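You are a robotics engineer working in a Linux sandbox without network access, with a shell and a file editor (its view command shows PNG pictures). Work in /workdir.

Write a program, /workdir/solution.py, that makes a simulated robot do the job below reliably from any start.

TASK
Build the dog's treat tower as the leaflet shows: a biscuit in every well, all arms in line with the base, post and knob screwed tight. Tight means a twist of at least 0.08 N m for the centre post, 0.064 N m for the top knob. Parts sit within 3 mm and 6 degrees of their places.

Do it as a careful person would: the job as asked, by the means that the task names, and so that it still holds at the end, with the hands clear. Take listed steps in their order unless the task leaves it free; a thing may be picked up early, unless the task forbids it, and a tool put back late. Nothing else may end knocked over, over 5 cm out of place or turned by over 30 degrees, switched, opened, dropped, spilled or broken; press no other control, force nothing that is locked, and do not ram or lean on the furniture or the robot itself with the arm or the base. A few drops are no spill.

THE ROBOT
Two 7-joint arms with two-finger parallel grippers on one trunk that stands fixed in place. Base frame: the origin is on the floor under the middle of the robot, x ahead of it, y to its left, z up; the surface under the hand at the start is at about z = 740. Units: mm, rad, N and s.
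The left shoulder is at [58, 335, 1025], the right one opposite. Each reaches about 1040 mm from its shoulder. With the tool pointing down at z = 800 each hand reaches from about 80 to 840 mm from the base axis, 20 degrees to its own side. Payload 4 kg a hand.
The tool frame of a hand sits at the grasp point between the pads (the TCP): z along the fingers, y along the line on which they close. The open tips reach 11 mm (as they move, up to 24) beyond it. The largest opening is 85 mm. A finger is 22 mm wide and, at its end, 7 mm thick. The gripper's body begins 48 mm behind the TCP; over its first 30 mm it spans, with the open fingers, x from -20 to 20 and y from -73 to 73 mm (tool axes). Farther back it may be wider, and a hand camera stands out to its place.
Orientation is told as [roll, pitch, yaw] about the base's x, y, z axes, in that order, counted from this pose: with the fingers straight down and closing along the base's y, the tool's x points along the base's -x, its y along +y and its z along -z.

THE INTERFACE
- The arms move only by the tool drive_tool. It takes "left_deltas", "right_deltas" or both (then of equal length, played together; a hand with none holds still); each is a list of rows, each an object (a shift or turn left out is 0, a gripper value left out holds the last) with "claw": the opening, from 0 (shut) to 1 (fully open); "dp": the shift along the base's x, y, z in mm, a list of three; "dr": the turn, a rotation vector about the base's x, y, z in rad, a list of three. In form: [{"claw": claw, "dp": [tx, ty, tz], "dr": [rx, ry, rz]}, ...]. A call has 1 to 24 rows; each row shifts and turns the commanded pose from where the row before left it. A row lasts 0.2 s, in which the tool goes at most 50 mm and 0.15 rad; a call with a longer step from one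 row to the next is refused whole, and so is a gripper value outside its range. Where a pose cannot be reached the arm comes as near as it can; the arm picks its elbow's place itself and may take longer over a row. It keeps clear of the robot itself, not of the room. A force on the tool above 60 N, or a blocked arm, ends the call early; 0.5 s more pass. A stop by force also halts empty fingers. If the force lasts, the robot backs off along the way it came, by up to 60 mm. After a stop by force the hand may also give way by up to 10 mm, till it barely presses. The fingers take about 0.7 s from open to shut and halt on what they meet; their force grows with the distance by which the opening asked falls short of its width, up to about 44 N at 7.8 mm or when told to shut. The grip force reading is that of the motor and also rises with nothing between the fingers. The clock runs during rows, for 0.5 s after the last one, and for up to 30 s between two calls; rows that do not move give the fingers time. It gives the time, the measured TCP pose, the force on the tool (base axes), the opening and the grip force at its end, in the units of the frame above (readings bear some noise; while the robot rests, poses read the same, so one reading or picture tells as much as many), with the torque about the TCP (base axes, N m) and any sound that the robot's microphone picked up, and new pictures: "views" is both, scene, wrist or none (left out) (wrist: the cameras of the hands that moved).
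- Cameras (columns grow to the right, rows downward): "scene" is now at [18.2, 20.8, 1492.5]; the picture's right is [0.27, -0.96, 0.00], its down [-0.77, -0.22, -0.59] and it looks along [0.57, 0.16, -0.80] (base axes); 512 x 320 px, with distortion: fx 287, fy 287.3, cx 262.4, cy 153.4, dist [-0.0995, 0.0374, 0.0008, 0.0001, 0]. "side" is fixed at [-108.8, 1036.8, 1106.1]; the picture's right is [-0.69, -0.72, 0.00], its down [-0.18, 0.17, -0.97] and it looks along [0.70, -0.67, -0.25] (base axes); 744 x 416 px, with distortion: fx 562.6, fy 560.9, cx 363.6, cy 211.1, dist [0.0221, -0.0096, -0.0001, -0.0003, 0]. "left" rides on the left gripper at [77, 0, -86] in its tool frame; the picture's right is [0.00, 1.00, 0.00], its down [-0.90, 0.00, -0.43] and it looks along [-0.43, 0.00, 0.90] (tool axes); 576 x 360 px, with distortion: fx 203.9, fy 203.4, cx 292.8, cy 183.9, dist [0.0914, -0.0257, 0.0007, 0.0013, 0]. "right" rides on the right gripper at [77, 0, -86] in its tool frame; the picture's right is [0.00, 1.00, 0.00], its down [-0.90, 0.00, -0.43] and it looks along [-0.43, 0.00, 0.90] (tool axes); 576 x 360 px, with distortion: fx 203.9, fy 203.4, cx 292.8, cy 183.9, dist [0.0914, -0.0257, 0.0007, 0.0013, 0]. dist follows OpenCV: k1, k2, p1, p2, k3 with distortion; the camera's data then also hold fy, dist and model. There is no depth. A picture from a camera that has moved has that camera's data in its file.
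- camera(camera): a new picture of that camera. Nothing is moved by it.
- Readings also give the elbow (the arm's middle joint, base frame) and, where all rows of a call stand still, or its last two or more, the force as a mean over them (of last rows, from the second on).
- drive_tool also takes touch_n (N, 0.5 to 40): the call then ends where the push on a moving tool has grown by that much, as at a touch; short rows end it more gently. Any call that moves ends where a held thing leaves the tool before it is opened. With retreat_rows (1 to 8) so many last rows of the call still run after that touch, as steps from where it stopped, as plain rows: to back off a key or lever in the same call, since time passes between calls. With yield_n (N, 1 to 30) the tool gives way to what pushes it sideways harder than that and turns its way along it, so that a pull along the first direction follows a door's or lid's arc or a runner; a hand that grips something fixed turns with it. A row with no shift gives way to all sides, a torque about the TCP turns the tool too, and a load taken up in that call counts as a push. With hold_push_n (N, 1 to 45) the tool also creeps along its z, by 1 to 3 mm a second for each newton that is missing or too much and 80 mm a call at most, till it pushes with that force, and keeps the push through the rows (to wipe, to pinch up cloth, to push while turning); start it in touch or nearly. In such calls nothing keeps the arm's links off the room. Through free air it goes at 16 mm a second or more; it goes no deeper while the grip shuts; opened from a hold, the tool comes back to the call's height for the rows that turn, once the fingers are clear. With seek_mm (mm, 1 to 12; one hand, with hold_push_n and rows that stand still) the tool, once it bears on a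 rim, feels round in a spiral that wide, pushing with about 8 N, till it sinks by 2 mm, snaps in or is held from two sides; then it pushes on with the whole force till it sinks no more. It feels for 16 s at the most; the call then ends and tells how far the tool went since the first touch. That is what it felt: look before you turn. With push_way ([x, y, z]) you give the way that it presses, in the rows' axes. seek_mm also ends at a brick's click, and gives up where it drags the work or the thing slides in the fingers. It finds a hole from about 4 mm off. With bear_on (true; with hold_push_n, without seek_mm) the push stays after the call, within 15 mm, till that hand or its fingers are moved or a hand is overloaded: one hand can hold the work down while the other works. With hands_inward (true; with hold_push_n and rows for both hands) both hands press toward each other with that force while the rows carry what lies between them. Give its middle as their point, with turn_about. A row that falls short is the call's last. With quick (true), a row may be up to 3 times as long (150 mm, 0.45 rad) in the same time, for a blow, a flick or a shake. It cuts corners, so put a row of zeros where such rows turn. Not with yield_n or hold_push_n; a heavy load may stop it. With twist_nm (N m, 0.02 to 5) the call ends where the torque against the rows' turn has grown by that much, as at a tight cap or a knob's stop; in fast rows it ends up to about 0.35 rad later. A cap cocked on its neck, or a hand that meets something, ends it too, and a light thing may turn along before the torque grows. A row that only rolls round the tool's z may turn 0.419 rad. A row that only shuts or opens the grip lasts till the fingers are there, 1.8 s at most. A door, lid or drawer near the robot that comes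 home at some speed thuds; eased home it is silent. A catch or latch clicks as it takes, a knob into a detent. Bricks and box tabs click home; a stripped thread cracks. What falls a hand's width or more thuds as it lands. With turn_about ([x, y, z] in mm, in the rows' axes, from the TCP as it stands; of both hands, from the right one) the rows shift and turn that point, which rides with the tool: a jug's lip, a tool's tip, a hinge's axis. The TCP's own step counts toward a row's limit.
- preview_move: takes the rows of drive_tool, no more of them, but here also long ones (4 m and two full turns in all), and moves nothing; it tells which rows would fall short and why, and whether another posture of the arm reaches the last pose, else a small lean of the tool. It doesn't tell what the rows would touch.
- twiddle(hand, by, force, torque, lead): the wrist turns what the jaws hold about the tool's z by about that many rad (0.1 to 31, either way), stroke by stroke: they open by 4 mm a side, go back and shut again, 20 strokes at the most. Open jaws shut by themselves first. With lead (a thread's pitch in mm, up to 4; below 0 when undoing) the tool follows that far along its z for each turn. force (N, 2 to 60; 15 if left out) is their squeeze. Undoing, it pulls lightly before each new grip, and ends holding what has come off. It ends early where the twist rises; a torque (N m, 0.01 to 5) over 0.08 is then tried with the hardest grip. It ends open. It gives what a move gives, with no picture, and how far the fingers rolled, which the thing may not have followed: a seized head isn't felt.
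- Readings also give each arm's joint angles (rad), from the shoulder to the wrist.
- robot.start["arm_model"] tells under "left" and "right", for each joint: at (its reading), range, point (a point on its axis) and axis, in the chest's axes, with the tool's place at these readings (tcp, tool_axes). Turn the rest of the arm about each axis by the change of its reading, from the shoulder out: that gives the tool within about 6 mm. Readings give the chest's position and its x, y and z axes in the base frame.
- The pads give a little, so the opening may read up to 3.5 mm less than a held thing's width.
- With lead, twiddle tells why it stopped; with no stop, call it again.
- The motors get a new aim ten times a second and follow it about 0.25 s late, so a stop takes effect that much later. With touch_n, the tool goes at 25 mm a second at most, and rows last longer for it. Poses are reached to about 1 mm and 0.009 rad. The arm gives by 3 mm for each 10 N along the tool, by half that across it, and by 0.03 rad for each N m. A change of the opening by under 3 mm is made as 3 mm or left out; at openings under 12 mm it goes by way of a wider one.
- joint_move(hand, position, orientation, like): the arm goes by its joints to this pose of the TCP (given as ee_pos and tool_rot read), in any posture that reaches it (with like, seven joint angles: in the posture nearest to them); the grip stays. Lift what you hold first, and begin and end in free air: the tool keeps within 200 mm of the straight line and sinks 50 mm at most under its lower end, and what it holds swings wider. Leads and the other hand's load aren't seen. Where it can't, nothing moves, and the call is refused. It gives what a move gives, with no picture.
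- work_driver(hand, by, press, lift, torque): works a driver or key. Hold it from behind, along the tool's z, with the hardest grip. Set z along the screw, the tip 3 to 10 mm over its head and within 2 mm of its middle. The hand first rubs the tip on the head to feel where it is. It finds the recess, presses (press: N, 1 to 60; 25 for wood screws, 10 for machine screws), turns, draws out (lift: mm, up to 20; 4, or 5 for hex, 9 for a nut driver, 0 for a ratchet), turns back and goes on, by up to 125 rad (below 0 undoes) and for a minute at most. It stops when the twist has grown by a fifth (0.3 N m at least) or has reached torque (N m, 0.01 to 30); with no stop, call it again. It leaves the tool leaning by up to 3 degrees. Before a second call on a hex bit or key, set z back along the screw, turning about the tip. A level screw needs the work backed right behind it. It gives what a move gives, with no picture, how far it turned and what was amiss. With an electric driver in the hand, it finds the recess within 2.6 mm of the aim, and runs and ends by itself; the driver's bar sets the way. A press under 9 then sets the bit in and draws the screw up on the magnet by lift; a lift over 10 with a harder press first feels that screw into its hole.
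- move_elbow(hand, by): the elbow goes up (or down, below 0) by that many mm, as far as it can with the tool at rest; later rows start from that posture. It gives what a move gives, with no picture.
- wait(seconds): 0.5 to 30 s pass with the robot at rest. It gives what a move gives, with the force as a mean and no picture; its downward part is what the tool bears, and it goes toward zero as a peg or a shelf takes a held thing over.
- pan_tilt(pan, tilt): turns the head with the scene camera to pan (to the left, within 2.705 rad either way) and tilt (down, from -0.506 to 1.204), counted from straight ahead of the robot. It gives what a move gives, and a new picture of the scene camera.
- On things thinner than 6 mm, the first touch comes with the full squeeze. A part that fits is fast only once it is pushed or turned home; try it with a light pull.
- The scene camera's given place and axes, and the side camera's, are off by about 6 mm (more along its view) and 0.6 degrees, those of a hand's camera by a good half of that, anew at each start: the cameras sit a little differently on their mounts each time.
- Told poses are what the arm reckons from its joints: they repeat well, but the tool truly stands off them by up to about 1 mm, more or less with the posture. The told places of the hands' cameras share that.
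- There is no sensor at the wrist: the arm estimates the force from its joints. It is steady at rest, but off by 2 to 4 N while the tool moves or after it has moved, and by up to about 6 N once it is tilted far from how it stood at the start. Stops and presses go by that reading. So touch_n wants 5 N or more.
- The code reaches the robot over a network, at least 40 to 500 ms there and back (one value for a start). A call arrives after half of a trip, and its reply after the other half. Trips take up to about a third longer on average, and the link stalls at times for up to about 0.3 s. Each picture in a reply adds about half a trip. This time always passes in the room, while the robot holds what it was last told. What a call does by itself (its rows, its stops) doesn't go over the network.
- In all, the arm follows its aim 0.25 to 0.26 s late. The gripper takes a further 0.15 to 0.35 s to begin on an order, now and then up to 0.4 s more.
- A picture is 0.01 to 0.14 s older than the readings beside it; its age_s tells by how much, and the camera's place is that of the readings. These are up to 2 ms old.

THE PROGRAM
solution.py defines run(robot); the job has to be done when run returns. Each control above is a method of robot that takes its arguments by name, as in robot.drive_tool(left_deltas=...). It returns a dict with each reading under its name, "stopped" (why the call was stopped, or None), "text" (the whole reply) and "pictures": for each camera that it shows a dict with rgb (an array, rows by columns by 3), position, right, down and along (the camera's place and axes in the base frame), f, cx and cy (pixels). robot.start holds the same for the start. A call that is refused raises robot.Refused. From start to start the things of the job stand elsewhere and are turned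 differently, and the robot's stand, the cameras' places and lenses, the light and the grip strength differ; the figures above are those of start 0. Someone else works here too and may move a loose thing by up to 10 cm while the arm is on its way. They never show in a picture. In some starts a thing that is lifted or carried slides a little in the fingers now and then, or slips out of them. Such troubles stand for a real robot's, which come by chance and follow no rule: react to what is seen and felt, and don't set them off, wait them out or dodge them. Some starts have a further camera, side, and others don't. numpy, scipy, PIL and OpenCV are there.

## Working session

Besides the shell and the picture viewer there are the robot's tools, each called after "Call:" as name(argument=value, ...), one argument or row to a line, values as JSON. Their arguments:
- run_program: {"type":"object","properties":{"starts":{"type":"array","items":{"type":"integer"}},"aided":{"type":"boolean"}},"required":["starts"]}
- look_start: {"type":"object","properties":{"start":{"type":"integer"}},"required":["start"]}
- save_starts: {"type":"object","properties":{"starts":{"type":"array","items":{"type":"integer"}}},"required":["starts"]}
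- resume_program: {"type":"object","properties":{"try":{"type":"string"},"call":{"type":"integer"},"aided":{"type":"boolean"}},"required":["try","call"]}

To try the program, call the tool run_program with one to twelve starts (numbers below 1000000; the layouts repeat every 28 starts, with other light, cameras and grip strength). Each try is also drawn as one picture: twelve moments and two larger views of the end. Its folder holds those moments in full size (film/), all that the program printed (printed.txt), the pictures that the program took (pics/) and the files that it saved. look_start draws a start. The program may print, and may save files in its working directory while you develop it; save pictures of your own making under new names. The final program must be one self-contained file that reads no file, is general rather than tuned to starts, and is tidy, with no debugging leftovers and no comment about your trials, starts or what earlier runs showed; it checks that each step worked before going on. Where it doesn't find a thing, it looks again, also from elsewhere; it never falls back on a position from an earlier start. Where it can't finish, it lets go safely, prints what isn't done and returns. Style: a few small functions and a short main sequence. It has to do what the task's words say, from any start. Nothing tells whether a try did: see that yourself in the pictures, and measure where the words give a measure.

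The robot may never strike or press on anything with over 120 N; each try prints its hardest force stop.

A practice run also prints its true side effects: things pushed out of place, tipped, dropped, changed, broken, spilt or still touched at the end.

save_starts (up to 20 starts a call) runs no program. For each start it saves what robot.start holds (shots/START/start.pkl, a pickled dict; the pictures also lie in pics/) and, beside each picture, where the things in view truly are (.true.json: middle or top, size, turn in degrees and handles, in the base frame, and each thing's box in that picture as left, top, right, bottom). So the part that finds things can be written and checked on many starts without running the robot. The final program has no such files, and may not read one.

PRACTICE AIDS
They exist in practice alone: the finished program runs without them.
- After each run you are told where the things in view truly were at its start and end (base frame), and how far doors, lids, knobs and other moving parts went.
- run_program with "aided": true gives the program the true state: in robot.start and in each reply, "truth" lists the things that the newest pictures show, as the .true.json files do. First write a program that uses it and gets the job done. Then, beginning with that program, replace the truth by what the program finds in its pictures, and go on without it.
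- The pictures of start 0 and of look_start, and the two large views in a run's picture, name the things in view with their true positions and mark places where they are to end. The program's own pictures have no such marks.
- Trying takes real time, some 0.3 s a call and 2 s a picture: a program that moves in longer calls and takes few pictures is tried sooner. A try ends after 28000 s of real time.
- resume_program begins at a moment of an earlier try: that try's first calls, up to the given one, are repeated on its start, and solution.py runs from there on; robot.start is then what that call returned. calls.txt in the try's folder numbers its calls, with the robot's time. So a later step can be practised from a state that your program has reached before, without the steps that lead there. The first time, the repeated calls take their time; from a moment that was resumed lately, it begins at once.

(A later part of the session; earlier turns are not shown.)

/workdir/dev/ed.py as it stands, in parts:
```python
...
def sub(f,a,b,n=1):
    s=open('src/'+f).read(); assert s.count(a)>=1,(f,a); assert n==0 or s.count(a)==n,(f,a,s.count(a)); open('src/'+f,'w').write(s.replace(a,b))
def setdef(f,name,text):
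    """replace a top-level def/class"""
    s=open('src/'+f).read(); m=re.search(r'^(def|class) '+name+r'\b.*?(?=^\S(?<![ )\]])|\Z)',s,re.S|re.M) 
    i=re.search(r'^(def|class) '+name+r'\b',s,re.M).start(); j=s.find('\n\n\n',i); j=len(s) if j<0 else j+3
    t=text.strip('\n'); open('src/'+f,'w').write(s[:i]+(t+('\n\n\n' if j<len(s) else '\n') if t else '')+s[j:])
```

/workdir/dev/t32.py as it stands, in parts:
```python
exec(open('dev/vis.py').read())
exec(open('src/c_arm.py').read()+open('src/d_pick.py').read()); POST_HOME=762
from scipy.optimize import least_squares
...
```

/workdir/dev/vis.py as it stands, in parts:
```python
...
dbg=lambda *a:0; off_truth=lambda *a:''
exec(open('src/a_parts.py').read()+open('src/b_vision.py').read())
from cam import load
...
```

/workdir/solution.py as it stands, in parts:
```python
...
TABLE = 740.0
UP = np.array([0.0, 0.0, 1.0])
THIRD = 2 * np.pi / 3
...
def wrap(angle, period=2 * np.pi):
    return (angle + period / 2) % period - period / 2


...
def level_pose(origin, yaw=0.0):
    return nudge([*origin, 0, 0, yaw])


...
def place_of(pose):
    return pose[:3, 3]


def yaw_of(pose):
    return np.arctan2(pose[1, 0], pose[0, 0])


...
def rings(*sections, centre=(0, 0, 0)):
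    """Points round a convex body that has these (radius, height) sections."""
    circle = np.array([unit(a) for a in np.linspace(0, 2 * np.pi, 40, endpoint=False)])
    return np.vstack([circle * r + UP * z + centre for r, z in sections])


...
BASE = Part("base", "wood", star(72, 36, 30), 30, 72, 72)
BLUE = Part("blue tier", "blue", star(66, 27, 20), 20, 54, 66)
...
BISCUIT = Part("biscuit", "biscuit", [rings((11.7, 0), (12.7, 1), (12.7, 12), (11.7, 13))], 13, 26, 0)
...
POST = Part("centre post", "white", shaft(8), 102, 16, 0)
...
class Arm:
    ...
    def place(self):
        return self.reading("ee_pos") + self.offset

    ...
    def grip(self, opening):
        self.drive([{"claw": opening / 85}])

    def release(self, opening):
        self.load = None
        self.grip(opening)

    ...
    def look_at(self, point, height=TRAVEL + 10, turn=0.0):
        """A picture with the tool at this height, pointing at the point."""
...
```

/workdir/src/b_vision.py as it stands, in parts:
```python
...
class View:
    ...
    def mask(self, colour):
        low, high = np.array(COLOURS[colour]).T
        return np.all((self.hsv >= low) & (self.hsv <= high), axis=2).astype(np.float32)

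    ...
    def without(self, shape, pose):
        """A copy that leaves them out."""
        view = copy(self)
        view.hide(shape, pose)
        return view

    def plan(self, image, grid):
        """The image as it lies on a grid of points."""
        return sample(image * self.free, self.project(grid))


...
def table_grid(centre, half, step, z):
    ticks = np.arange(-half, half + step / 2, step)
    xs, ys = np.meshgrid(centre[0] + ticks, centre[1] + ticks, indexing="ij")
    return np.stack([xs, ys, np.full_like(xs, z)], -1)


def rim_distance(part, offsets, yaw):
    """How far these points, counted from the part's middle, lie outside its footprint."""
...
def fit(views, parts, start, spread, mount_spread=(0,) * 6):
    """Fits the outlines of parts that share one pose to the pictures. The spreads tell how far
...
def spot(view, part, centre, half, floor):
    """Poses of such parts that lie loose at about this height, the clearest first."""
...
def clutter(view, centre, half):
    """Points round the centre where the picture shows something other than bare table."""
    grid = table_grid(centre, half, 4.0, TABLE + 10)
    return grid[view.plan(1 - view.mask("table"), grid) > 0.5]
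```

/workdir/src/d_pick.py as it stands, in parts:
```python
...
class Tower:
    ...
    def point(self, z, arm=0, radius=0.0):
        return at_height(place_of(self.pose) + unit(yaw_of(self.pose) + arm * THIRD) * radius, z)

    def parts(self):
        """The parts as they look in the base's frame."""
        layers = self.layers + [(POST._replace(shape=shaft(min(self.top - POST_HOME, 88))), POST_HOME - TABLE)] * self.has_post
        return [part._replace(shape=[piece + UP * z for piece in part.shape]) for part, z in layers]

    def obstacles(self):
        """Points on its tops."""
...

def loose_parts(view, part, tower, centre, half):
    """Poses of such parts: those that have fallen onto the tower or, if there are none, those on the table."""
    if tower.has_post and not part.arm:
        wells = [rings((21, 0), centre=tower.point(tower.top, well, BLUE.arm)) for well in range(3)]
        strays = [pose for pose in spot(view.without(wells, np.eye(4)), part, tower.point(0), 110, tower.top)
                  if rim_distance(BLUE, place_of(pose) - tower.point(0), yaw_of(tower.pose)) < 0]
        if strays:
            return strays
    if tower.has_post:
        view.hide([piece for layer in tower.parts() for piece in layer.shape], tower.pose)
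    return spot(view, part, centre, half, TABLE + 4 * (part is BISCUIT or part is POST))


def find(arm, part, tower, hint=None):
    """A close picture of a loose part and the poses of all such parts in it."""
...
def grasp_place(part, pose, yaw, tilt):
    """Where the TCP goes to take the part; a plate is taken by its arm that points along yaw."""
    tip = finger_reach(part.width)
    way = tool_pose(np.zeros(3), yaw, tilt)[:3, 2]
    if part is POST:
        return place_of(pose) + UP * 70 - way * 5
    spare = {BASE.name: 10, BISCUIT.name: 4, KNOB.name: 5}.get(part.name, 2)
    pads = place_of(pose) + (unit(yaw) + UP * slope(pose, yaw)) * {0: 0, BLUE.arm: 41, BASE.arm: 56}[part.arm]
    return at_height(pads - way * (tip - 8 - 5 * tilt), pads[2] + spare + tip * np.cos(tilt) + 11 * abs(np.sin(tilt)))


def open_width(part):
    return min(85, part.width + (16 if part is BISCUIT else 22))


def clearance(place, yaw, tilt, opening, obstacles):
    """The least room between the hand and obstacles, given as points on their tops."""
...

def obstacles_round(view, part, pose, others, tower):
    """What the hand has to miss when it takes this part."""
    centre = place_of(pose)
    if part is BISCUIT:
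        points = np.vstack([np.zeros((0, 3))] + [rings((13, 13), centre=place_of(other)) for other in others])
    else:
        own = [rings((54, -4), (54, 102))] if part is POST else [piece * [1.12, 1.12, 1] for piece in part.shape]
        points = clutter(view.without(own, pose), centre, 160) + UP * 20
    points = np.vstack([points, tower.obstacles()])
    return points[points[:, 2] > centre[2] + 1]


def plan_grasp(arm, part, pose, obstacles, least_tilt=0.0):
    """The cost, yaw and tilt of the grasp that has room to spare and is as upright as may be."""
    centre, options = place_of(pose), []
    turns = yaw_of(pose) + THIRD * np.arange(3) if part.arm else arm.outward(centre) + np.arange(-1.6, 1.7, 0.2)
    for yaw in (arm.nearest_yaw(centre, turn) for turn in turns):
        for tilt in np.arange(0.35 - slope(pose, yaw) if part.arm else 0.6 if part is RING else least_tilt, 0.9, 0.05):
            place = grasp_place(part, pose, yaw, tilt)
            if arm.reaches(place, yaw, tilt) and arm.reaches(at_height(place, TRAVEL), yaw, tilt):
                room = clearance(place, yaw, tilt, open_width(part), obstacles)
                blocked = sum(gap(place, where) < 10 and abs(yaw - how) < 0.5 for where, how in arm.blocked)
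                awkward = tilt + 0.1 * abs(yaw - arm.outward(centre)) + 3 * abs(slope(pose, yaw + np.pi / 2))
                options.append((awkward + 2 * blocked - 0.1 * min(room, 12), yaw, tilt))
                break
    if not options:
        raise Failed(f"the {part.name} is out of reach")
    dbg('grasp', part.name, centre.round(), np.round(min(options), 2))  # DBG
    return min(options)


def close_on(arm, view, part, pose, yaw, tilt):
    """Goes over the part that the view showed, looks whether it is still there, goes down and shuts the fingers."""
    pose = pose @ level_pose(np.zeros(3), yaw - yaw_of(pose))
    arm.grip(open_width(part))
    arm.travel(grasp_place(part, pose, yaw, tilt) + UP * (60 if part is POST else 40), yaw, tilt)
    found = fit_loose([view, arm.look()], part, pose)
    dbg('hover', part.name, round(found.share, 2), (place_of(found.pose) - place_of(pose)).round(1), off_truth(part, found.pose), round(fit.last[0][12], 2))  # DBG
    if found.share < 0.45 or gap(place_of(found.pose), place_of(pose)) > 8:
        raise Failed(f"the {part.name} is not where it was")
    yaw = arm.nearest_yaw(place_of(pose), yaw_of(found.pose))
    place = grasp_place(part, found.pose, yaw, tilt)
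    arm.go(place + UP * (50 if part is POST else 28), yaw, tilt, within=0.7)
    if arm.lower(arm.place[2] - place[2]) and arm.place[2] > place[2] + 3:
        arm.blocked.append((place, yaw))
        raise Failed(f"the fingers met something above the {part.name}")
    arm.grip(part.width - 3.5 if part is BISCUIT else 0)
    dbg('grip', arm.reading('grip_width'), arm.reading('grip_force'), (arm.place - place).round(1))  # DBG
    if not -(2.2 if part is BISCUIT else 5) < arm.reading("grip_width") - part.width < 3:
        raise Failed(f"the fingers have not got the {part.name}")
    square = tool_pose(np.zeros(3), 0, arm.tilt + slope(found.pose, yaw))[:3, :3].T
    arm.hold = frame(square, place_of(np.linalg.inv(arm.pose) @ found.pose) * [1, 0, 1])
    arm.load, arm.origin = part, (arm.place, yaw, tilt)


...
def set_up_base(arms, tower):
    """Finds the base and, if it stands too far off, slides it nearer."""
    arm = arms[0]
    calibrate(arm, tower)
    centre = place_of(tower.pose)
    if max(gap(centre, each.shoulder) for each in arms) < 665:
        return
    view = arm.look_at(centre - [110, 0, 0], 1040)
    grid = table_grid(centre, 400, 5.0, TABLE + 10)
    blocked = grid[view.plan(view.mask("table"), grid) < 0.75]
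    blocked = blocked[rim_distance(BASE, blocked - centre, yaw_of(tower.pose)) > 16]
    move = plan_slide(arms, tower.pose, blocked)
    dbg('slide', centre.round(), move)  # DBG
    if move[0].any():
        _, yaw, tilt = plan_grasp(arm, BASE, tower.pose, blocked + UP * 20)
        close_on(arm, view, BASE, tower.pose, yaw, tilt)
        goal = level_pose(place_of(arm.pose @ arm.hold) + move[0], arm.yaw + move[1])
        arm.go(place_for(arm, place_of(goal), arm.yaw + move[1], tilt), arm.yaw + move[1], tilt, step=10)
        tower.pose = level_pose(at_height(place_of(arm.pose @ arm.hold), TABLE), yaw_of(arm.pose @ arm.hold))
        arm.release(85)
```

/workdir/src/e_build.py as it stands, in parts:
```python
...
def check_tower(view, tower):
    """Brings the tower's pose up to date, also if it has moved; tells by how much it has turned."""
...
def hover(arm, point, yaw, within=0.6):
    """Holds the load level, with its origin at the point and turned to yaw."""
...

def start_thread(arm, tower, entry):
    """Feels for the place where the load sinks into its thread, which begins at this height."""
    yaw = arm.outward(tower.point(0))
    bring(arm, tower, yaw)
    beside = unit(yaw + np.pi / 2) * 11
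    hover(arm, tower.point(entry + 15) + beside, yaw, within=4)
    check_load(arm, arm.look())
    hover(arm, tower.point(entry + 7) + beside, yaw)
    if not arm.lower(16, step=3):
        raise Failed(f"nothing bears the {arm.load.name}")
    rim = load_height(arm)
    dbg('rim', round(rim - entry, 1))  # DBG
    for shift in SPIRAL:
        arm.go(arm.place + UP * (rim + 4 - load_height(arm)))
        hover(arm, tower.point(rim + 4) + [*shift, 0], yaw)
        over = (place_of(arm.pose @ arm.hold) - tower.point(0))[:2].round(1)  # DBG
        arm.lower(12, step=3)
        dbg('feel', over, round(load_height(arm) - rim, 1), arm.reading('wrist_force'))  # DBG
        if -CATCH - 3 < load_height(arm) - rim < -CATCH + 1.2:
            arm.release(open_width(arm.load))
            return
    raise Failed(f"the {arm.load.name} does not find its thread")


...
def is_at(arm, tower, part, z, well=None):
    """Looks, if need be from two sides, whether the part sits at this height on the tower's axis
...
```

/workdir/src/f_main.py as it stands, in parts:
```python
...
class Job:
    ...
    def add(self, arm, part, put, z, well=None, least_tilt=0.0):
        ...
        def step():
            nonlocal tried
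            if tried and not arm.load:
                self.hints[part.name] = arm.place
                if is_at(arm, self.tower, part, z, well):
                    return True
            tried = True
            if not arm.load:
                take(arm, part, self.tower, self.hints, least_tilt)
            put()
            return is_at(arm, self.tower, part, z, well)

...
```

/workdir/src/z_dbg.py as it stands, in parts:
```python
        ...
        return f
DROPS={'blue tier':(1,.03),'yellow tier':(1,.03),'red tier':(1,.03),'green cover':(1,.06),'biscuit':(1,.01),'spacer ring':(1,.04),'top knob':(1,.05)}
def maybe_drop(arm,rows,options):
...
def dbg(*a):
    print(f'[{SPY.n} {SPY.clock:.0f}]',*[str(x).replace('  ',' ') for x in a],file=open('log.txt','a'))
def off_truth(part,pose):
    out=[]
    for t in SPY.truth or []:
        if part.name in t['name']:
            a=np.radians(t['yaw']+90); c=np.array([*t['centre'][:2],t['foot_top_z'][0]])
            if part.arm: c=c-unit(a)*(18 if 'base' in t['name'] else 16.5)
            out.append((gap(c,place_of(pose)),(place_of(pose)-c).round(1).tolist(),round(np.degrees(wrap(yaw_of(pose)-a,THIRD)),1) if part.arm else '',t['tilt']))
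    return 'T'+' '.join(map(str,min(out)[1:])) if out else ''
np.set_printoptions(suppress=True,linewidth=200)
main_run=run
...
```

Call:
run_program(
  starts=[14,15,22,23,24,25,26,27],
  aided=true,
)

```text
start 14: the program ran to its end; ended at 408 s after 269 calls; force stops 0; side effects: none; picture: runs/023_start14/film.png
truly, at the start (base frame, mm): puzzle base middle [618.0, 118.0, 755.0], turned -138.0 degrees; blue tier middle [741.0, 592.0, 750.0], turned -54.0 degrees; round biscuit middle [565.0, -81.0, 750.0], turned -88.0 degrees; round biscuit middle [567.0, -137.0, 750.0], turned -71.0 degrees; round biscuit middle [569.0, -193.0, 750.0], turned -54.0 degrees; yellow tier middle [626.0, 373.0, 750.0], turned -86.0 degrees; round biscuit middle [605.0, -79.0, 750.0], turned -48.0 degrees; round biscuit middle [607.0, -135.0, 750.0], turned -31.0 degrees; round biscuit middle [609.0, -191.0, 750.0], turned -14.0 degrees; red tier middle [858.0, 308.0, 750.0], turned 98.0 degrees; round biscuit middle [645.0, -78.0, 750.0], turned -8.0 degrees; round biscuit middle [647.0, -134.0, 750.0], turned 9.0 degrees; round biscuit middle [649.0, -190.0, 750.0], turned 26.0 degrees; green cover middle [815.0, -117.0, 746.0], turned 176.0 degrees; spacer ring middle [657.0, -296.0, 745.0], turned 101.0 degrees; centre post middle [752.0, -308.0, 795.0], turned -92.0 degrees
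truly, at the end (base frame, mm): puzzle base middle [619.0, 118.0, 755.0], turned -140.0 degrees; blue tier middle [614.0, 147.0, 780.0], turned -21.0 degrees; round biscuit middle [564.0, -69.0, 750.0], turned -86.0 degrees; round biscuit middle [567.0, -125.0, 750.0], turned -70.0 degrees; round biscuit middle [571.0, -181.0, 750.0], turned -52.0 degrees; yellow tier middle [626.0, 373.0, 750.0], turned -86.0 degrees; round biscuit middle [609.0, -13.0, 746.0], turned -67.0 degrees; round biscuit middle [607.0, -122.0, 750.0], turned -29.0 degrees; round biscuit middle [611.0, -178.0, 750.0], turned -12.0 degrees; red tier middle [858.0, 308.0, 750.0], turned 98.0 degrees; round biscuit middle [643.0, -64.0, 750.0], turned -6.0 degrees; round biscuit middle [647.0, -119.0, 750.0], turned 11.0 degrees; round biscuit middle [651.0, -176.0, 750.0], turned 28.0 degrees; green cover middle [815.0, -117.0, 746.0], turned 176.0 degrees; spacer ring middle [657.0, -296.0, 745.0], turned 101.0 degrees; centre post middle [607.0, 132.0, 813.0], turned -54.0 degrees
putting on the biscuit: the biscuit has left the fingers
putting on the biscuit: the fingers have not got the biscuit
putting on the biscuit: the biscuit has left the fingers
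putting on the biscuit: the biscuit has left the fingers
putting on the biscuit: the biscuit has left the fingers
putting on the biscuit: the biscuit has left the fingers
Not done: putting on the biscuit, and the steps after it.

start 15: the program ran to its end; ended at 1078 s after 688 calls; force stops 0; side effects: none; picture: runs/023_start15/film.png
truly, at the start (base frame, mm): puzzle base middle [639.0, 169.0, 755.0], turned -88.0 degrees; blue tier middle [633.0, 667.0, 750.0], turned -51.0 degrees; round biscuit middle [528.0, -23.0, 750.0], turned -93.0 degrees; round biscuit middle [526.0, -79.0, 750.0], turned -76.0 degrees; round biscuit middle [523.0, -135.0, 750.0], turned -59.0 degrees; yellow tier middle [571.0, 450.0, 750.0], turned -90.0 degrees; round biscuit middle [568.0, -25.0, 750.0], turned -53.0 degrees; round biscuit middle [566.0, -81.0, 750.0], turned -36.0 degrees; round biscuit middle [563.0, -137.0, 750.0], turned -19.0 degrees; red tier middle [776.0, 424.0, 750.0], turned -30.0 degrees; round biscuit middle [608.0, -27.0, 750.0], turned -13.0 degrees; round biscuit middle [606.0, -83.0, 750.0], turned 4.0 degrees; round biscuit middle [603.0, -139.0, 750.0], turned 21.0 degrees; green cover middle [798.0, -36.0, 746.0], turned 178.0 degrees; spacer ring middle [668.0, -258.0, 745.0], turned -145.0 degrees; centre post middle [758.0, -185.0, 795.0], turned -127.0 degrees
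truly, at the end (base frame, mm): puzzle base middle [557.0, 127.0, 755.0], turned -95.0 degrees; blue tier middle [555.0, 128.0, 780.0], turned -94.0 degrees; round biscuit middle [605.0, 124.0, 782.0], turned -120.0 degrees; round biscuit middle [605.0, 125.0, 802.0], turned -98.0 degrees; round biscuit middle [605.0, 125.0, 822.0], turned -83.0 degrees; yellow tier middle [529.0, 115.0, 800.0], turned 146.0 degrees; round biscuit middle [509.0, 189.0, 782.0], turned 42.0 degrees; round biscuit middle [508.0, 189.0, 802.0], turned 62.0 degrees; round biscuit middle [508.0, 189.0, 822.0], turned 78.0 degrees; red tier middle [555.0, 128.0, 820.0], turned -93.0 degrees; round biscuit middle [503.0, 75.0, 782.0], turned 15.0 degrees; round biscuit middle [502.0, 75.0, 802.0], turned 37.0 degrees; round biscuit middle [504.0, 75.0, 822.0], turned 59.0 degrees; green cover middle [555.0, 128.0, 836.0], turned -93.0 degrees; spacer ring middle [538.0, 129.0, 847.0], turned -114.0 degrees; centre post middle [539.0, 129.0, 813.0], turned -106.0 degrees
putting on the blue tier: the blue tier has left the fingers
putting on the green cover: the green cover has left the fingers
putting on the spacer ring: the spacer ring has left the fingers
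putting on the spacer ring: no spacer ring is to be seen
putting on the spacer ring: no spacer ring is to be seen
The tower is built.

start 22: the program ran to its end; ended at 1004 s after 634 calls; force stops 0; side effects: none; picture: runs/023_start22/film.png
truly, at the start (base frame, mm): puzzle base middle [682.0, 121.0, 755.0], turned -95.0 degrees; blue tier middle [812.0, 615.0, 750.0], turned -96.0 degrees; round biscuit middle [491.0, -76.0, 750.0], turned -91.0 degrees; round biscuit middle [489.0, -132.0, 750.0], turned -74.0 degrees; round biscuit middle [488.0, -188.0, 750.0], turned -57.0 degrees; yellow tier middle [466.0, 400.0, 750.0], turned 172.0 degrees; round biscuit middle [531.0, -77.0, 750.0], turned -51.0 degrees; round biscuit middle [529.0, -133.0, 750.0], turned -34.0 degrees; round biscuit middle [528.0, -189.0, 750.0], turned -17.0 degrees; red tier middle [723.0, 369.0, 750.0], turned -27.0 degrees; round biscuit middle [571.0, -78.0, 750.0], turned -11.0 degrees; round biscuit middle [569.0, -134.0, 750.0], turned 6.0 degrees; round biscuit middle [568.0, -190.0, 750.0], turned 23.0 degrees; green cover middle [731.0, -138.0, 746.0], turned -91.0 degrees; spacer ring middle [544.0, -319.0, 745.0], turned -21.0 degrees; centre post middle [673.0, -287.0, 795.0], turned -60.0 degrees
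truly, at the end (base frame, mm): puzzle base middle [543.0, 99.0, 755.0], turned -100.0 degrees; blue tier middle [514.0, 90.0, 780.0], turned 140.0 degrees; round biscuit middle [484.0, 51.0, 782.0], turned -75.0 degrees; round biscuit middle [483.0, 51.0, 802.0], turned -51.0 degrees; round biscuit middle [484.0, 52.0, 822.0], turned -30.0 degrees; yellow tier middle [519.0, 118.0, 800.0], turned 21.0 degrees; round biscuit middle [502.0, 167.0, 782.0], turned 41.0 degrees; round biscuit middle [502.0, 164.0, 802.0], turned 70.0 degrees; round biscuit middle [501.0, 165.0, 822.0], turned 77.0 degrees; red tier middle [541.0, 100.0, 820.0], turned -99.0 degrees; round biscuit middle [591.0, 92.0, 782.0], turned -43.0 degrees; round biscuit middle [591.0, 92.0, 802.0], turned -21.0 degrees; round biscuit middle [591.0, 92.0, 822.0], turned 3.0 degrees; green cover middle [541.0, 100.0, 836.0], turned -99.0 degrees; spacer ring middle [525.0, 102.0, 847.0], turned -115.0 degrees; centre post middle [525.0, 103.0, 813.0], turned -23.0 degrees
putting on the blue tier: the blue tier has left the fingers
putting on the biscuit: the biscuit has left the fingers
putting on the spacer ring: the spacer ring has left the fingers
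The tower is built.

start 23: the program ran to its end; ended at 911 s after 596 calls; force stops 0; side effects: none; picture: runs/023_start23/film.png
truly, at the start (base frame, mm): puzzle base middle [660.0, -34.0, 755.0], turned -94.0 degrees; blue tier middle [725.0, 424.0, 750.0], turned 27.0 degrees; round biscuit middle [500.0, -227.0, 750.0], turned -102.0 degrees; round biscuit middle [488.0, -282.0, 750.0], turned -85.0 degrees; round biscuit middle [477.0, -337.0, 750.0], turned -68.0 degrees; yellow tier middle [532.0, 179.0, 750.0], turned -91.0 degrees; round biscuit middle [539.0, -235.0, 750.0], turned -62.0 degrees; round biscuit middle [528.0, -290.0, 750.0], turned -45.0 degrees; round biscuit middle [516.0, -345.0, 750.0], turned -28.0 degrees; red tier middle [801.0, 190.0, 750.0], turned -8.0 degrees; round biscuit middle [578.0, -243.0, 750.0], turned -22.0 degrees; round biscuit middle [567.0, -298.0, 750.0], turned -5.0 degrees; round biscuit middle [556.0, -353.0, 750.0], turned 12.0 degrees; green cover middle [743.0, -254.0, 746.0], turned -10.0 degrees; spacer ring middle [829.0, -411.0, 745.0], turned -101.0 degrees; centre post middle [670.0, -449.0, 795.0], turned -82.0 degrees
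truly, at the end (base frame, mm): puzzle base middle [618.0, -4.0, 755.0], turned -128.0 degrees; blue tier middle [605.0, 23.0, 780.0], turned -7.0 degrees; round biscuit middle [656.0, -34.0, 782.0], turned -153.0 degrees; round biscuit middle [657.0, -33.0, 802.0], turned -129.0 degrees; round biscuit middle [662.0, -34.0, 822.0], turned -102.0 degrees; yellow tier middle [606.0, 23.0, 800.0], turned -7.0 degrees; round biscuit middle [612.0, 73.0, 782.0], turned 9.0 degrees; round biscuit middle [611.0, 73.0, 802.0], turned 47.0 degrees; round biscuit middle [612.0, 74.0, 822.0], turned 57.0 degrees; red tier middle [606.0, 23.0, 820.0], turned -7.0 degrees; round biscuit middle [543.0, -19.0, 782.0], turned -11.0 degrees; round biscuit middle [544.0, -19.0, 802.0], turned 12.0 degrees; round biscuit middle [543.0, -19.0, 822.0], turned 35.0 degrees; green cover middle [605.0, 23.0, 836.0], turned -7.0 degrees; spacer ring middle [603.0, 7.0, 847.0], turned -16.0 degrees; centre post middle [603.0, 7.0, 813.0], turned -47.0 degrees
putting on the biscuit: the biscuit has left the fingers
putting on the spacer ring: the spacer ring has left the fingers
The tower is built.

start 24: the program ran to its end; ended at 883 s after 633 calls; force stops 0; side effects: none; picture: runs/023_start24/film.png
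truly, at the start (base frame, mm): puzzle base middle [510.0, 9.0, 755.0], turned 79.0 degrees; blue tier middle [535.0, 475.0, 750.0], turned 11.0 degrees; round biscuit middle [508.0, -204.0, 750.0], turned -89.0 degrees; round biscuit middle [509.0, -260.0, 750.0], turned -72.0 degrees; round biscuit middle [510.0, -316.0, 750.0], turned -55.0 degrees; yellow tier middle [540.0, 273.0, 750.0], turned -87.0 degrees; round biscuit middle [548.0, -203.0, 750.0], turned -49.0 degrees; round biscuit middle [549.0, -259.0, 750.0], turned -32.0 degrees; round biscuit middle [550.0, -315.0, 750.0], turned -15.0 degrees; red tier middle [745.0, 268.0, 750.0], turned 105.0 degrees; round biscuit middle [588.0, -202.0, 750.0], turned -9.0 degrees; round biscuit middle [589.0, -258.0, 750.0], turned 8.0 degrees; round biscuit middle [590.0, -314.0, 750.0], turned 25.0 degrees; green cover middle [732.0, -163.0, 746.0], turned -84.0 degrees; spacer ring middle [879.0, -343.0, 745.0], turned -142.0 degrees; centre post middle [677.0, -380.0, 795.0], turned -87.0 degrees
truly, at the end (base frame, mm): puzzle base middle [566.0, 47.0, 755.0], turned 75.0 degrees; blue tier middle [596.0, 54.0, 780.0], turned -45.0 degrees; round biscuit middle [601.0, -21.0, 782.0], turned 8.0 degrees; round biscuit middle [601.0, -19.0, 802.0], turned 27.0 degrees; round biscuit middle [600.0, -20.0, 822.0], turned 50.0 degrees; yellow tier middle [595.0, 55.0, 800.0], turned -45.0 degrees; round biscuit middle [521.0, 60.0, 782.0], turned -77.0 degrees; round biscuit middle [521.0, 60.0, 802.0], turned -54.0 degrees; round biscuit middle [520.0, 60.0, 822.0], turned -29.0 degrees; red tier middle [568.0, 47.0, 820.0], turned 75.0 degrees; round biscuit middle [630.0, 89.0, 782.0], turned 22.0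 degrees; round biscuit middle [631.0, 91.0, 802.0], turned 46.0 degrees; round biscuit middle [631.0, 90.0, 822.0], turned 69.0 degrees; green cover middle [588.0, 27.0, 836.0], turned -165.0 degrees; spacer ring middle [584.0, 43.0, 847.0], turned -111.0 degrees; centre post middle [584.0, 43.0, 813.0], turned -55.0 degrees
setting up the base: the pictures of the base do not agree
putting on the biscuit: the biscuit has left the fingers
putting on the yellow tier: the yellow tier has left the fingers
The tower is built.

start 25: the program ran to its end; ended at 401 s after 247 calls; force stops 0; side effects: none; picture: runs/023_start25/film.png
truly, at the start (base frame, mm): puzzle base middle [606.0, 26.0, 755.0], turned -90.0 degrees; blue tier middle [572.0, 488.0, 750.0], turned 75.0 degrees; round biscuit middle [442.0, -197.0, 750.0], turned -101.0 degrees; round biscuit middle [432.0, -252.0, 750.0], turned -84.0 degrees; round biscuit middle [422.0, -307.0, 750.0], turned -67.0 degrees; yellow tier middle [475.0, 284.0, 750.0], turned -89.0 degrees; round biscuit middle [482.0, -205.0, 750.0], turned -61.0 degrees; round biscuit middle [471.0, -260.0, 750.0], turned -44.0 degrees; round biscuit middle [461.0, -315.0, 750.0], turned -27.0 degrees; red tier middle [686.0, 253.0, 750.0], turned -34.0 degrees; round biscuit middle [521.0, -212.0, 750.0], turned -21.0 degrees; round biscuit middle [511.0, -267.0, 750.0], turned -4.0 degrees; round biscuit middle [500.0, -322.0, 750.0], turned 13.0 degrees; green cover middle [690.0, -198.0, 746.0], turned -158.0 degrees; spacer ring middle [433.0, -449.0, 745.0], turned -127.0 degrees; centre post middle [689.0, -366.0, 795.0], turned -82.0 degrees
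truly, at the end (base frame, mm): puzzle base middle [608.0, 25.0, 755.0], turned -97.0 degrees; blue tier middle [581.0, 42.0, 780.0], turned 30.0 degrees; round biscuit middle [442.0, -197.0, 750.0], turned -101.0 degrees; round biscuit middle [432.0, -252.0, 750.0], turned -84.0 degrees; round biscuit middle [422.0, -307.0, 750.0], turned -67.0 degrees; yellow tier middle [475.0, 284.0, 750.0], turned -89.0 degrees; round biscuit middle [482.0, -205.0, 750.0], turned -61.0 degrees; round biscuit middle [471.0, -260.0, 750.0], turned -44.0 degrees; round biscuit middle [461.0, -315.0, 750.0], turned -27.0 degrees; red tier middle [686.0, 253.0, 750.0], turned -34.0 degrees; round biscuit middle [521.0, -212.0, 750.0], turned -21.0 degrees; round biscuit middle [511.0, -267.0, 750.0], turned -4.0 degrees; round biscuit middle [500.0, -322.0, 750.0], turned 13.0 degrees; green cover middle [690.0, -198.0, 746.0], turned -158.0 degrees; spacer ring middle [433.0, -449.0, 745.0], turned -127.0 degrees; centre post middle [590.0, 28.0, 813.0], turned -52.0 degrees
putting on the blue tier: the blue tier has left the fingers
putting on the blue tier: no blue tier is to be seen
putting on the blue tier: no blue tier is to be seen
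putting on the blue tier: no blue tier is to be seen
putting on the blue tier: no blue tier is to be seen
putting on the blue tier: no blue tier is to be seen
Not done: putting on the blue tier, and the steps after it.

start 26: the program ran to its end; ended at 686 s after 493 calls; force stops 0; side effects: none; picture: runs/023_start26/film.png
truly, at the start (base frame, mm): puzzle base middle [720.0, 13.0, 755.0], turned -173.0 degrees; blue tier middle [548.0, 476.0, 750.0], turned -153.0 degrees; round biscuit middle [473.0, -172.0, 750.0], turned -97.0 degrees; round biscuit middle [466.0, -228.0, 750.0], turned -80.0 degrees; round biscuit middle [459.0, -283.0, 750.0], turned -63.0 degrees; yellow tier middle [482.0, 183.0, 750.0], turned 35.0 degrees; round biscuit middle [513.0, -177.0, 750.0], turned -57.0 degrees; round biscuit middle [506.0, -233.0, 750.0], turned -40.0 degrees; round biscuit middle [499.0, -288.0, 750.0], turned -23.0 degrees; red tier middle [720.0, 246.0, 750.0], turned -171.0 degrees; round biscuit middle [552.0, -182.0, 750.0], turned -17.0 degrees; round biscuit middle [545.0, -238.0, 750.0], turned 0.0 degrees; round biscuit middle [538.0, -293.0, 750.0], turned 17.0 degrees; green cover middle [704.0, -214.0, 746.0], turned -95.0 degrees; spacer ring middle [499.0, -480.0, 745.0], turned 86.0 degrees; centre post middle [822.0, -364.0, 795.0], turned -85.0 degrees
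truly, at the end (base frame, mm): puzzle base middle [609.0, -6.0, 755.0], turned -148.0 degrees; blue tier middle [608.0, -5.0, 780.0], turned -149.0 degrees; round biscuit middle [632.0, -49.0, 782.0], turned 180.0 degrees; round biscuit middle [625.0, -50.0, 802.0], turned -163.0 degrees; round biscuit middle [459.0, -284.0, 750.0], turned -63.0 degrees; yellow tier middle [584.0, 11.0, 800.0], turned 84.0 degrees; round biscuit middle [534.0, 7.0, 782.0], turned -77.0 degrees; round biscuit middle [536.0, 15.0, 802.0], turned -60.0 degrees; round biscuit middle [499.0, -289.0, 750.0], turned -23.0 degrees; red tier middle [606.0, -6.0, 820.0], turned -156.0 degrees; round biscuit middle [630.0, 66.0, 782.0], turned 50.0 degrees; round biscuit middle [639.0, 65.0, 802.0], turned 42.0 degrees; round biscuit middle [538.0, -294.0, 750.0], turned 17.0 degrees; green cover middle [704.0, -214.0, 746.0], turned -95.0 degrees; spacer ring middle [499.0, -480.0, 745.0], turned 86.0 degrees; centre post middle [600.0, 9.0, 813.0], turned -54.0 degrees
putting on the biscuit: the biscuit has left the fingers
putting on the red tier: the red tier has left the fingers
putting on the red tier: the fingers met something above the red tier
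putting on the red tier: no red tier is to be seen
putting on the red tier: no red tier is to be seen
putting on the red tier: no red tier is to be seen
Not done: putting on the red tier, and the steps after it.

start 27: the program ran to its end; ended at 1142 s after 658 calls; force stops 0; side effects: none; picture: runs/023_start27/film.png
truly, at the start (base frame, mm): puzzle base middle [639.0, 114.0, 755.0], turned -173.0 degrees; blue tier middle [602.0, 631.0, 750.0], turned 83.0 degrees; round biscuit middle [531.0, -55.0, 750.0], turned -83.0 degrees; round biscuit middle [539.0, -110.0, 750.0], turned -66.0 degrees; round biscuit middle [546.0, -166.0, 750.0], turned -49.0 degrees; yellow tier middle [558.0, 380.0, 750.0], turned 174.0 degrees; round biscuit middle [571.0, -50.0, 750.0], turned -43.0 degrees; round biscuit middle [578.0, -105.0, 750.0], turned -26.0 degrees; round biscuit middle [585.0, -161.0, 750.0], turned -9.0 degrees; red tier middle [793.0, 373.0, 750.0], turned -25.0 degrees; round biscuit middle [611.0, -44.0, 750.0], turned -3.0 degrees; round biscuit middle [618.0, -100.0, 750.0], turned 14.0 degrees; round biscuit middle [625.0, -156.0, 750.0], turned 31.0 degrees; green cover middle [797.0, -122.0, 746.0], turned -78.0 degrees; spacer ring middle [823.0, -269.0, 745.0], turned -7.0 degrees; centre post middle [682.0, -282.0, 795.0], turned -94.0 degrees
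truly, at the end (base frame, mm): puzzle base middle [554.0, 100.0, 755.0], turned 155.0 degrees; blue tier middle [552.0, 130.0, 780.0], turned 36.0 degrees; round biscuit middle [534.0, 57.0, 782.0], turned -58.0 degrees; round biscuit middle [535.0, 57.0, 802.0], turned -25.0 degrees; round biscuit middle [536.0, 57.0, 822.0], turned -1.0 degrees; yellow tier middle [555.0, 101.0, 800.0], turned 156.0 degrees; round biscuit middle [628.0, 124.0, 782.0], turned -67.0 degrees; round biscuit middle [627.0, 124.0, 802.0], turned -45.0 degrees; round biscuit middle [627.0, 124.0, 822.0], turned -22.0 degrees; red tier middle [578.0, 118.0, 820.0], turned -83.0 degrees; round biscuit middle [521.0, 171.0, 782.0], turned 89.0 degrees; round biscuit middle [522.0, 170.0, 802.0], turned 74.0 degrees; round biscuit middle [522.0, 170.0, 822.0], turned 138.0 degrees; green cover middle [578.0, 118.0, 836.0], turned -83.0 degrees; spacer ring middle [561.0, 116.0, 847.0], turned 29.0 degrees; centre post middle [562.0, 116.0, 813.0], turned -67.0 degrees
putting on the biscuit: the biscuit has left the fingers
putting on the biscuit: the biscuit is not where it was
putting on the red tier: the red tier has left the fingers
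The tower is built.
```

```bash
cd /workdir && sed -n '/putting on the biscuit/,$p' runs/023_start14/log.txt | cut -c1-170 | grep -v END | head -50
```

```text
[155 250] ===== putting on the biscuit
[160 255] grasp biscuit [606. -78. 744.] [-0.88 -2.9  0.3 ]
[160 255] grasp biscuit [646. -77. 744.] [-0.9 -2.73 0.3 ]
[160 255] grasp biscuit [565. -80. 744.] [-0.88 -2.88 0.3 ]
[164 262] hover biscuit 0.95 [-0.7 -1.5 0. ] T[-0.2, -0.6, 0.0] 0 -0.64
[168 268] grip 25.6 9.3 [-0.1 -0.2 -0.4]
[171 271] SOUND ['heard: thud']
[171 273] TESTDROP biscuit [586.4, 6.1, 919.4]
[172 275] LOST [586.  6. 919.] None 
[172 275] TROUBLE the biscuit has left the fingers
[176 280] tower 259 [ 2.7 -0.2] 0.004 T[1.5, 0.1, 0.0] -0.4 0
[176 280] seen biscuit 0.0 [0. 0.] 0.0 T[26.9, 211.7, 35.0] 0
[178 283] tower 261 [-0.1 -0.1] 0.001 T[1.4, 0.0, 0.0] -0.4 0
[178 283] seen biscuit 0.0 [0. 0.] 0.0 T[26.8, 211.7, 35.0] 0
[181 288] grasp biscuit [606. -18. 744.] [-0.9 -2.62 0.3 ]
[181 288] grasp biscuit [647. -78. 744.] [-0.9 -2.73 0.3 ]
[181 288] grasp biscuit [567. -80. 744.] [-0.9 -2.68 0.3 ]
[185 293] hover biscuit 0.74 [ 0.5 -0.3 0. ] T[1.6, 0.2, 4.0] 0 -0.56
[188 298] grip 22.8 0.9 [1.7 0.3 3.3]
[188 298] TROUBLE the fingers have not got the biscuit
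[193 304] tower 266 [0.1 0.7] -0.001 T[1.6, 0.7, 0.0] -0.4 0
[193 304] seen biscuit 0.0 [0. 0.] -0.0 T[26.0, 213.3, 35.0] 0
[195 306] tower 251 [-0.3 -0.7] 0.002 T[1.3, -0.0, 0.0] -0.3 0
[195 306] seen biscuit 0.0 [0. 0.] 0.0 T[25.6, 212.7, 35.0] 0
[198 311] grasp biscuit [607. -20. 744.] [-0.9 -2.62 0.3 ]
[198 311] grasp biscuit [644. -70. 744.] [-0.9 -2.72 0.3 ]
[198 311] grasp biscuit [563. -75. 744.] [-0.88 -2.47 0.3 ]
[202 316] propped biscuit 0.68 0.79 [606.7 -20. 743.8] [0. 0. 1.] T[0.7, -1.0, 3.8] 0
[202 316] hover biscuit 0.68 [ 0.1 -0.5 0. ] T[0.8, -1.1, 4.0] 0 -0.18
[207 322] grip 24.8 4.4 [0.7 0.1 2.8]
[208 324] LOST [604. -23. 809.] None 
[208 324] TROUBLE the biscuit has left the fingers
[213 331] tower 250 [-0.  0.1] -0.002 T[1.3, 0.1, 0.0] -0.4 0
[213 331] seen biscuit 0.0 [0. 0.] -0.0 T[24.7, 211.7, 35.0] 0
[215 333] tower 258 [-0.3 0.3] 0.001 T[1.0, 0.4, 0.0] -0.3 0
[215 333] seen biscuit 0.0 [0. 0.] -0.0 T[24.4, 212.0, 35.0] 0
[218 337] grasp biscuit [608. -18. 744.] [-0.9 -2.62 0.3 ]
[218 337] grasp biscuit [644. -69. 744.] [-0.9 -2.72 0.3 ]
[218 337] grasp biscuit [563. -73. 744.] [-0.88 -2.46 0.3 ]
[222 341] propped biscuit 0.66 0.77 [607.6 -19. 746.4] [0. 0. 1.] T[0.6, -1.0, 6.4] 0
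[222 341] hover biscuit 0.66 [ 0.2 -1.  0. ] T[0.7, -1.3, 4.0] 0 -0.17
[225 346] grip 24.4 4.3 [0.5 0.7 2.9]
[226 347] LOST [604. -22. 809.] None 
[226 347] TROUBLE the biscuit has left the fingers
[231 352] tower 261 [0.1 0.1] -0.002 T[1.1, 0.5, 0.0] -0.4 0
[231 352] seen biscuit 0.0 [0. 0.] -0.0 T[22.5, 211.1, 35.0] 0
[233 355] tower 252 [ 0.2 -0.1] 0.004 T[1.2, 0.4, 0.0] -0.2 0
[233 355] seen biscuit 0.0 [0. 0.] -0.0 T[22.5, 211.1, 35.0] 0
[236 359] grasp biscuit [609. -17. 744.] [-0.9 -2.62 0.3 ]
[236 359] grasp biscuit [645. -69. 744.] [-0.9 -2.72 0.3 ]
```

```bash
cd /workdir && sed -n '/TESTDROP/,$p' runs/023_start25/log.txt | cut -c1-200 | grep -v END | head -14; echo; sed -n '/TESTDROP red/,$p' runs/023_start26/log.txt | cut -c1-200 | grep -v END | head -30; echo; sed -n '/TESTDROP spacer/,$p' runs/023_start15/log.txt | cut -c1-200 | grep -v END | head -24
```

```text
[127 226] TESTDROP blue tier [573.7, 65.9, 931.7]
[128 228] LOST [573. 65. 931.] None 
[128 228] TROUBLE the blue tier has left the fingers
[132 233] tower 95 [-0.5 0.3] -0.0 T[0.3, -1.5, 0.0] 0.4 0
[132 233] seen blue tier 0.98 [-0.3 0.2] 6.7 T[0.8, -1.8, 0.0] 0.1 0
[134 235] tower 101 [-0.1 -1.2] -0.0 T[0.2, -2.6, 0.0] 0.4 0
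[134 235] seen blue tier 0.99 [-0.3 0.5] 6.7 T[0.7, -2.7, 0.0] 0.1 0
[151 261] TROUBLE no blue tier is to be seen
[155 266] tower 87 [0.1 1.1] 0.003 T[0.2, -1.5, 0.0] 0.6 0
[155 266] seen blue tier 0.99 [-0.3 0.1] 6.5 T[0.9, -1.9, 0.0] 0.1 0
[157 269] tower 96 [-0.3 -0.7] -0.005 T[-0.0, -2.2, 0.0] 0.3 0
[157 269] seen blue tier 0.99 [-0.3 0.4] 6.8 T[0.6, -2.3, 0.0] 0.1 0
[174 292] TROUBLE no blue tier is to be seen
[178 297] tower 87 [0.1 0.1] 0.003 T[0.0, -2.0, 0.0] 0.4 0

[372 523] TESTDROP red tier [474.2, 5.9, 920.9]
[373 525] LOST [474.  6. 921.] None 
[373 525] TROUBLE the red tier has left the fingers
[377 530] tower 73 [ 0.9 -0.1] 0.011 T[0.2, -0.1, 0.0] 0.5 0
[377 530] seen red tier 0.0 [0. 0.] 0.0 T[169.6, 54.0, 70.0] -4.5 0
[379 532] tower 91 [-1.3 0. ] -0.028 T[-1.1, -0.1, 0.0] -1.2 0
[379 532] seen red tier 0.0 [0. 0.] -0.0 T[168.3, 54.0, 70.0] -6.2 0
[382 535] grasp red tier [429. -46. 740.] [0.39 1.17 0.35]
[386 541] hover red tier 0.94 [-0.2 1.  0. ] T[-1.1, 0.1, 0.0] 0.2 0 -0.27
[388 544] TROUBLE the fingers met something above the red tier
[393 551] tower 78 [ 0.1 -1.2] 0.021 T[-0.9, -1.3, 0.0] 0.0 0
[393 551] seen red tier 0.0 [0. 0.] 0.0 T[168.4, 52.8, 70.0] -5.0 0
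[395 553] tower 78 [ 0.4 -0.4] -0.004 T[-0.5, -1.8, 0.0] -0.2 0
[395 553] seen red tier 0.0 [0. 0.] -0.0 T[168.9, 52.3, 70.0] -5.2 0
[398 556] grasp red tier [429. -46. 740.] [0.4 3.27 0.35]
[402 563] hover red tier 0.96 [ 0.2 -0.2 0. ] T[-0.7, -1.0, 0.0] 0.2 0 -0.27
[406 570] grip 54.0 27.6 [ 0.4 -0.1 0.7]
[410 575] load red tier 0.95 [-0.25 0.38 -0.51 0.  -0.  0.  0.09] T[-0.2, -0.9, -0.2] -0.3 0
[410 575] tower 108 [1. 2.] -0.128 T[0.4, 0.2, 0.0] -7.5 0
[412 576] load red tier 0.96 [ 0.02 0.07 -0.08 -0.  -0.  -0.  0.17] T[-0.5, -0.9, 0.1] 0.3 0
[412 576] sight 0.77 17 [-1.04 -1.09 0.15] T[-1.1, -0.6, 90.0] 0
[413 578] over [-1.2 -0.8]
[414 581] down [-1.5 -1.5 -0.4] [0.1 0.4 1.4]
[419 586] tower 94 [-0.7 0.8] 0.132 T[-0.3, 1.0, 0.0] 0.0 0
[419 586] seen red tier 0.94 [ 0.3 -0.1] -7.6 T[0.2, 1.1, 0.0] 0.4 0
[421 589] tower 72 [-0.5 -2.8] -0.003 T[-0.7, -1.8, 0.0] -0.1 0
[421 589] seen red tier 0.98 [-0.5 0. ] -7.7 T[-1.1, -1.6, 0.0] 0.2 0
[424 592] tower 77 [0.8 1.5] 0.007 T[0.1, -0.3, 0.0] 0.3 0
[424 592] seen red tier 0.95 [ 0.2 -0.3] -7.9 T[0.4, -0.5, 0.0] 0.4 0
[426 594] tower 75 [-0. -0.7] -0.004 T[0.1, -1.0, 0.0] 0.1 0

[495 746] TESTDROP spacer ring [495.9, 30.2, 920.8]
[496 748] LOST [495. 30. 921.] None 
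[496 748] TROUBLE the spacer ring has left the fingers
[500 752] tower 240 [-0.4 0.8] 0.012 T[0.2, 0.6, 0.0] 0.9 0
[500 752] seen spacer ring 0.19 [7.9 5. ] -0.0 T[18.1, 153.2, 98.0] 0
[502 755] tower 288 [-0.4 -0.1] -0.005 T[-0.2, 0.5, 0.0] 0.6 0
[502 755] seen spacer ring 0.16 [10.2 3.7] 0.0 T[20.0, 151.8, 98.0] 0
[531 800] TROUBLE no spacer ring is to be seen
[535 804] tower 254 [-0.  0.4] 0.003 T[-0.2, 0.9, 0.0] 0.8 0
[535 804] seen spacer ring 0.19 [4. 8.5] -0.0 T[13.8, 157.0, 98.0] 0
[537 807] tower 290 [-0.2 -0.6] -0.001 T[-0.4, 0.3, 0.0] 0.8 0
[537 807] seen spacer ring 0.16 [10.2 1.9] -0.0 T[19.8, 149.8, 98.0] 0
[564 852] TROUBLE no spacer ring is to be seen
[568 856] tower 251 [0.2 0.5] 0.002 T[-0.2, 0.8, 0.0] 0.9 0
[568 856] seen spacer ring 0.19 [9.1 3. ] 0.0 T[18.9, 151.4, 98.0] 0
[570 859] tower 280 [-0.2 -0.4] -0.001 T[-0.4, 0.4, 0.0] 0.8 0
[570 859] seen spacer ring 0.22 [10.2 2. ] -0.0 T[19.8, 150.0, 98.0] 0
[573 864] grasp spacer ring [531. -17. 740.] [ 0.57 -2.55 0.6 ]
[577 870] hover spacer ring 0.95 [-2.2 -1.8 0. ] T[-1.0, 0.1, -4.0] 0 0.88
[580 875] grip 35.7 31.9 [1.3 0.4 2.2]
[584 881] load spacer ring 0.71 [-2.41 0.09 2.56 0.  -0.01 0.  0.49] T[-0.7, -0.6, -1.2] 0
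[584 881] tower 245 [ 0.2 -0.5] 0.001 T[-0.1, -0.1, 0.0] 0.9 0
[586 883] load spacer ring 1.0 [-0.03 -0.12 1.53 0.  -0.  0.  0.27] T[-0.9, 0.1, 0.0] 0
[586 883] sight 0.8 16 [-0.31 -0.2  0.17] T[-0.4, 0.3, 90.0] 0
```

```bash
cd /workdir && cat > /tmp/e7.py <<'EOF'
exec(open('dev/ed.py').read())
setdef('d_pick.py','loose_parts','''
def loose_parts(view, part, tower, centre, half):
    """Poses of such parts on the table or, fallen, on the tower."""
    floor, axis = TABLE + 4 * (part is BISCUIT or part is POST), tower.point(0)
    if not tower.has_post:
        return spot(view, part, centre, half, floor)
    if part.arm:
        return spot(view, part, centre, half, floor) or spot(view, part, axis, 160, tower.top)
    wells = [rings((21, 0), centre=tower.point(tower.top, well, BLUE.arm)) for well in range(3)]
    fallen = [pose for pose in spot(view.without(wells, np.eye(4)), part, axis, 110, tower.top)
              if rim_distance(BLUE, place_of(pose) - axis, yaw_of(tower.pose)) < 0]
    outline = [piece for layer in tower.parts() for piece in layer.shape]
    return fallen or spot(view.without(outline, tower.pose), part, centre, half, floor)
''')
setdef('d_pick.py','obstacles_round','''
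def obstacles_round(view, part, pose, others, tower):
    """What the hand has to miss when it takes this part: known bodies, and what is not bare table."""
    centre = place_of(pose)
    known = np.vstack([tower.obstacles()] + [rings((13, 13), centre=place_of(other)) for other in others])
    own = [rings((54, -4), (54, 102))] if part is POST else [piece * [1.12, 1.12, 1] for piece in part.shape]
    return [points[points[:, 2] > centre[2] + 1] for points in (known, clutter(view.without(own, pose), centre, 160))]
''')
sub('b_vision.py','''    """Points round the centre where the picture shows something other than bare table."""
    grid = table_grid(centre, half, 4.0, TABLE + 10)
    return grid[view.plan(1 - view.mask("table"), grid) > 0.5]''','''    """Points on the tops, taken as 30 mm high, of all round the centre that is not bare table."""
    grid = table_grid(centre, half, 4.0, TABLE + 10)
    return grid[view.plan(1 - view.mask("table"), grid) > 0.5] + UP * 20''')
sub('d_pick.py','''                room = clearance(place, yaw, tilt, open_width(part), obstacles)
''','''                room = sum(weight * min(clearance(place, yaw, tilt, open_width(part), points), 12)
                           for weight, points in zip((0.3, 0.1), obstacles))
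''')
sub('d_pick.py','''awkward + 2 * blocked - 0.1 * min(room, 12)''','''awkward + 2 * blocked - room''')
sub('d_pick.py','plan_grasp(arm, BASE, tower.pose, blocked + UP * 20)','plan_grasp(arm, BASE, tower.pose, [blocked + UP * 20])')
sub('d_pick.py','arm.place[2] > place[2] + 3:','arm.place[2] > place[2] + 2:')
sub('d_pick.py','BISCUIT.name: 4,','BISCUIT.name: 3,')
sub('e_build.py','''def start_thread(''','''def straighten(arm, tower, part):
    """Turns the uppermost plate on the post, which may be this part, into line with the base."""
    def layer(plate, z):
        starts = (level_pose(tower.point(z), yaw_of(tower.pose) + turn) for turn in np.arange(-1, 1.1, 0.2))
        return max((fit([view], [plate], start, (2, 2, 0, 0, 0, 0.1)) for start in starts), key=lambda each: each.points)

    arm.grip(85)
    view = arm.look_at(tower.point(tower.top), tower.top + 170)
    check_tower(view, tower)
    base, found = layer(BASE, TABLE), layer(part, tower.top)
    if found.share < 0.7:
        part = tower.layers[-1][0]
        found = layer(part, tower.top - part.height)
    skew = wrap(yaw_of(found.pose) - yaw_of(base.pose), THIRD)
    dbg('straighten', part.name, round(found.share, 2), base.points, round(skew, 2), off_truth(BASE, base.pose))  # DBG
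    if base.points > 35 and found.share > 0.7 and abs(skew) > 0.05:
        tower.pose = level_pose(tower.point(TABLE), yaw_of(base.pose))
        _, yaw, tilt = plan_grasp(arm, part, found.pose, [])
        close_on(arm, view, part, found.pose, yaw, tilt)
        for turn in np.linspace(0, skew, 2 + int(abs(skew) / 0.15))[1:]:
            hover(arm, tower.point(place_of(found.pose)[2] + 2), yaw - turn)
        arm.release(open_width(part) - 6)


def start_thread(''')
sub('f_main.py','''                if is_at(arm, self.tower, part, z, well):
''','''                if part.arm:
                    straighten(arm, self.tower, part)
                if is_at(arm, self.tower, part, z, well):
''')
sub('z_dbg.py','''DROPS={'blue''','''DROPS={} and {'blue''')
EOF
python3 /tmp/e7.py && python3 build.py && grep -n "^DROPS" solution.py
```

```text
1119 lines
1093:DROPS={} and {'blue tier':(1,.03),'yellow tier':(1,.03),'red tier':(1,.03),'green cover':(1,.06),'biscuit':(1,.01),'spacer ring':(1,.04),'top knob':(1,.05)}
```

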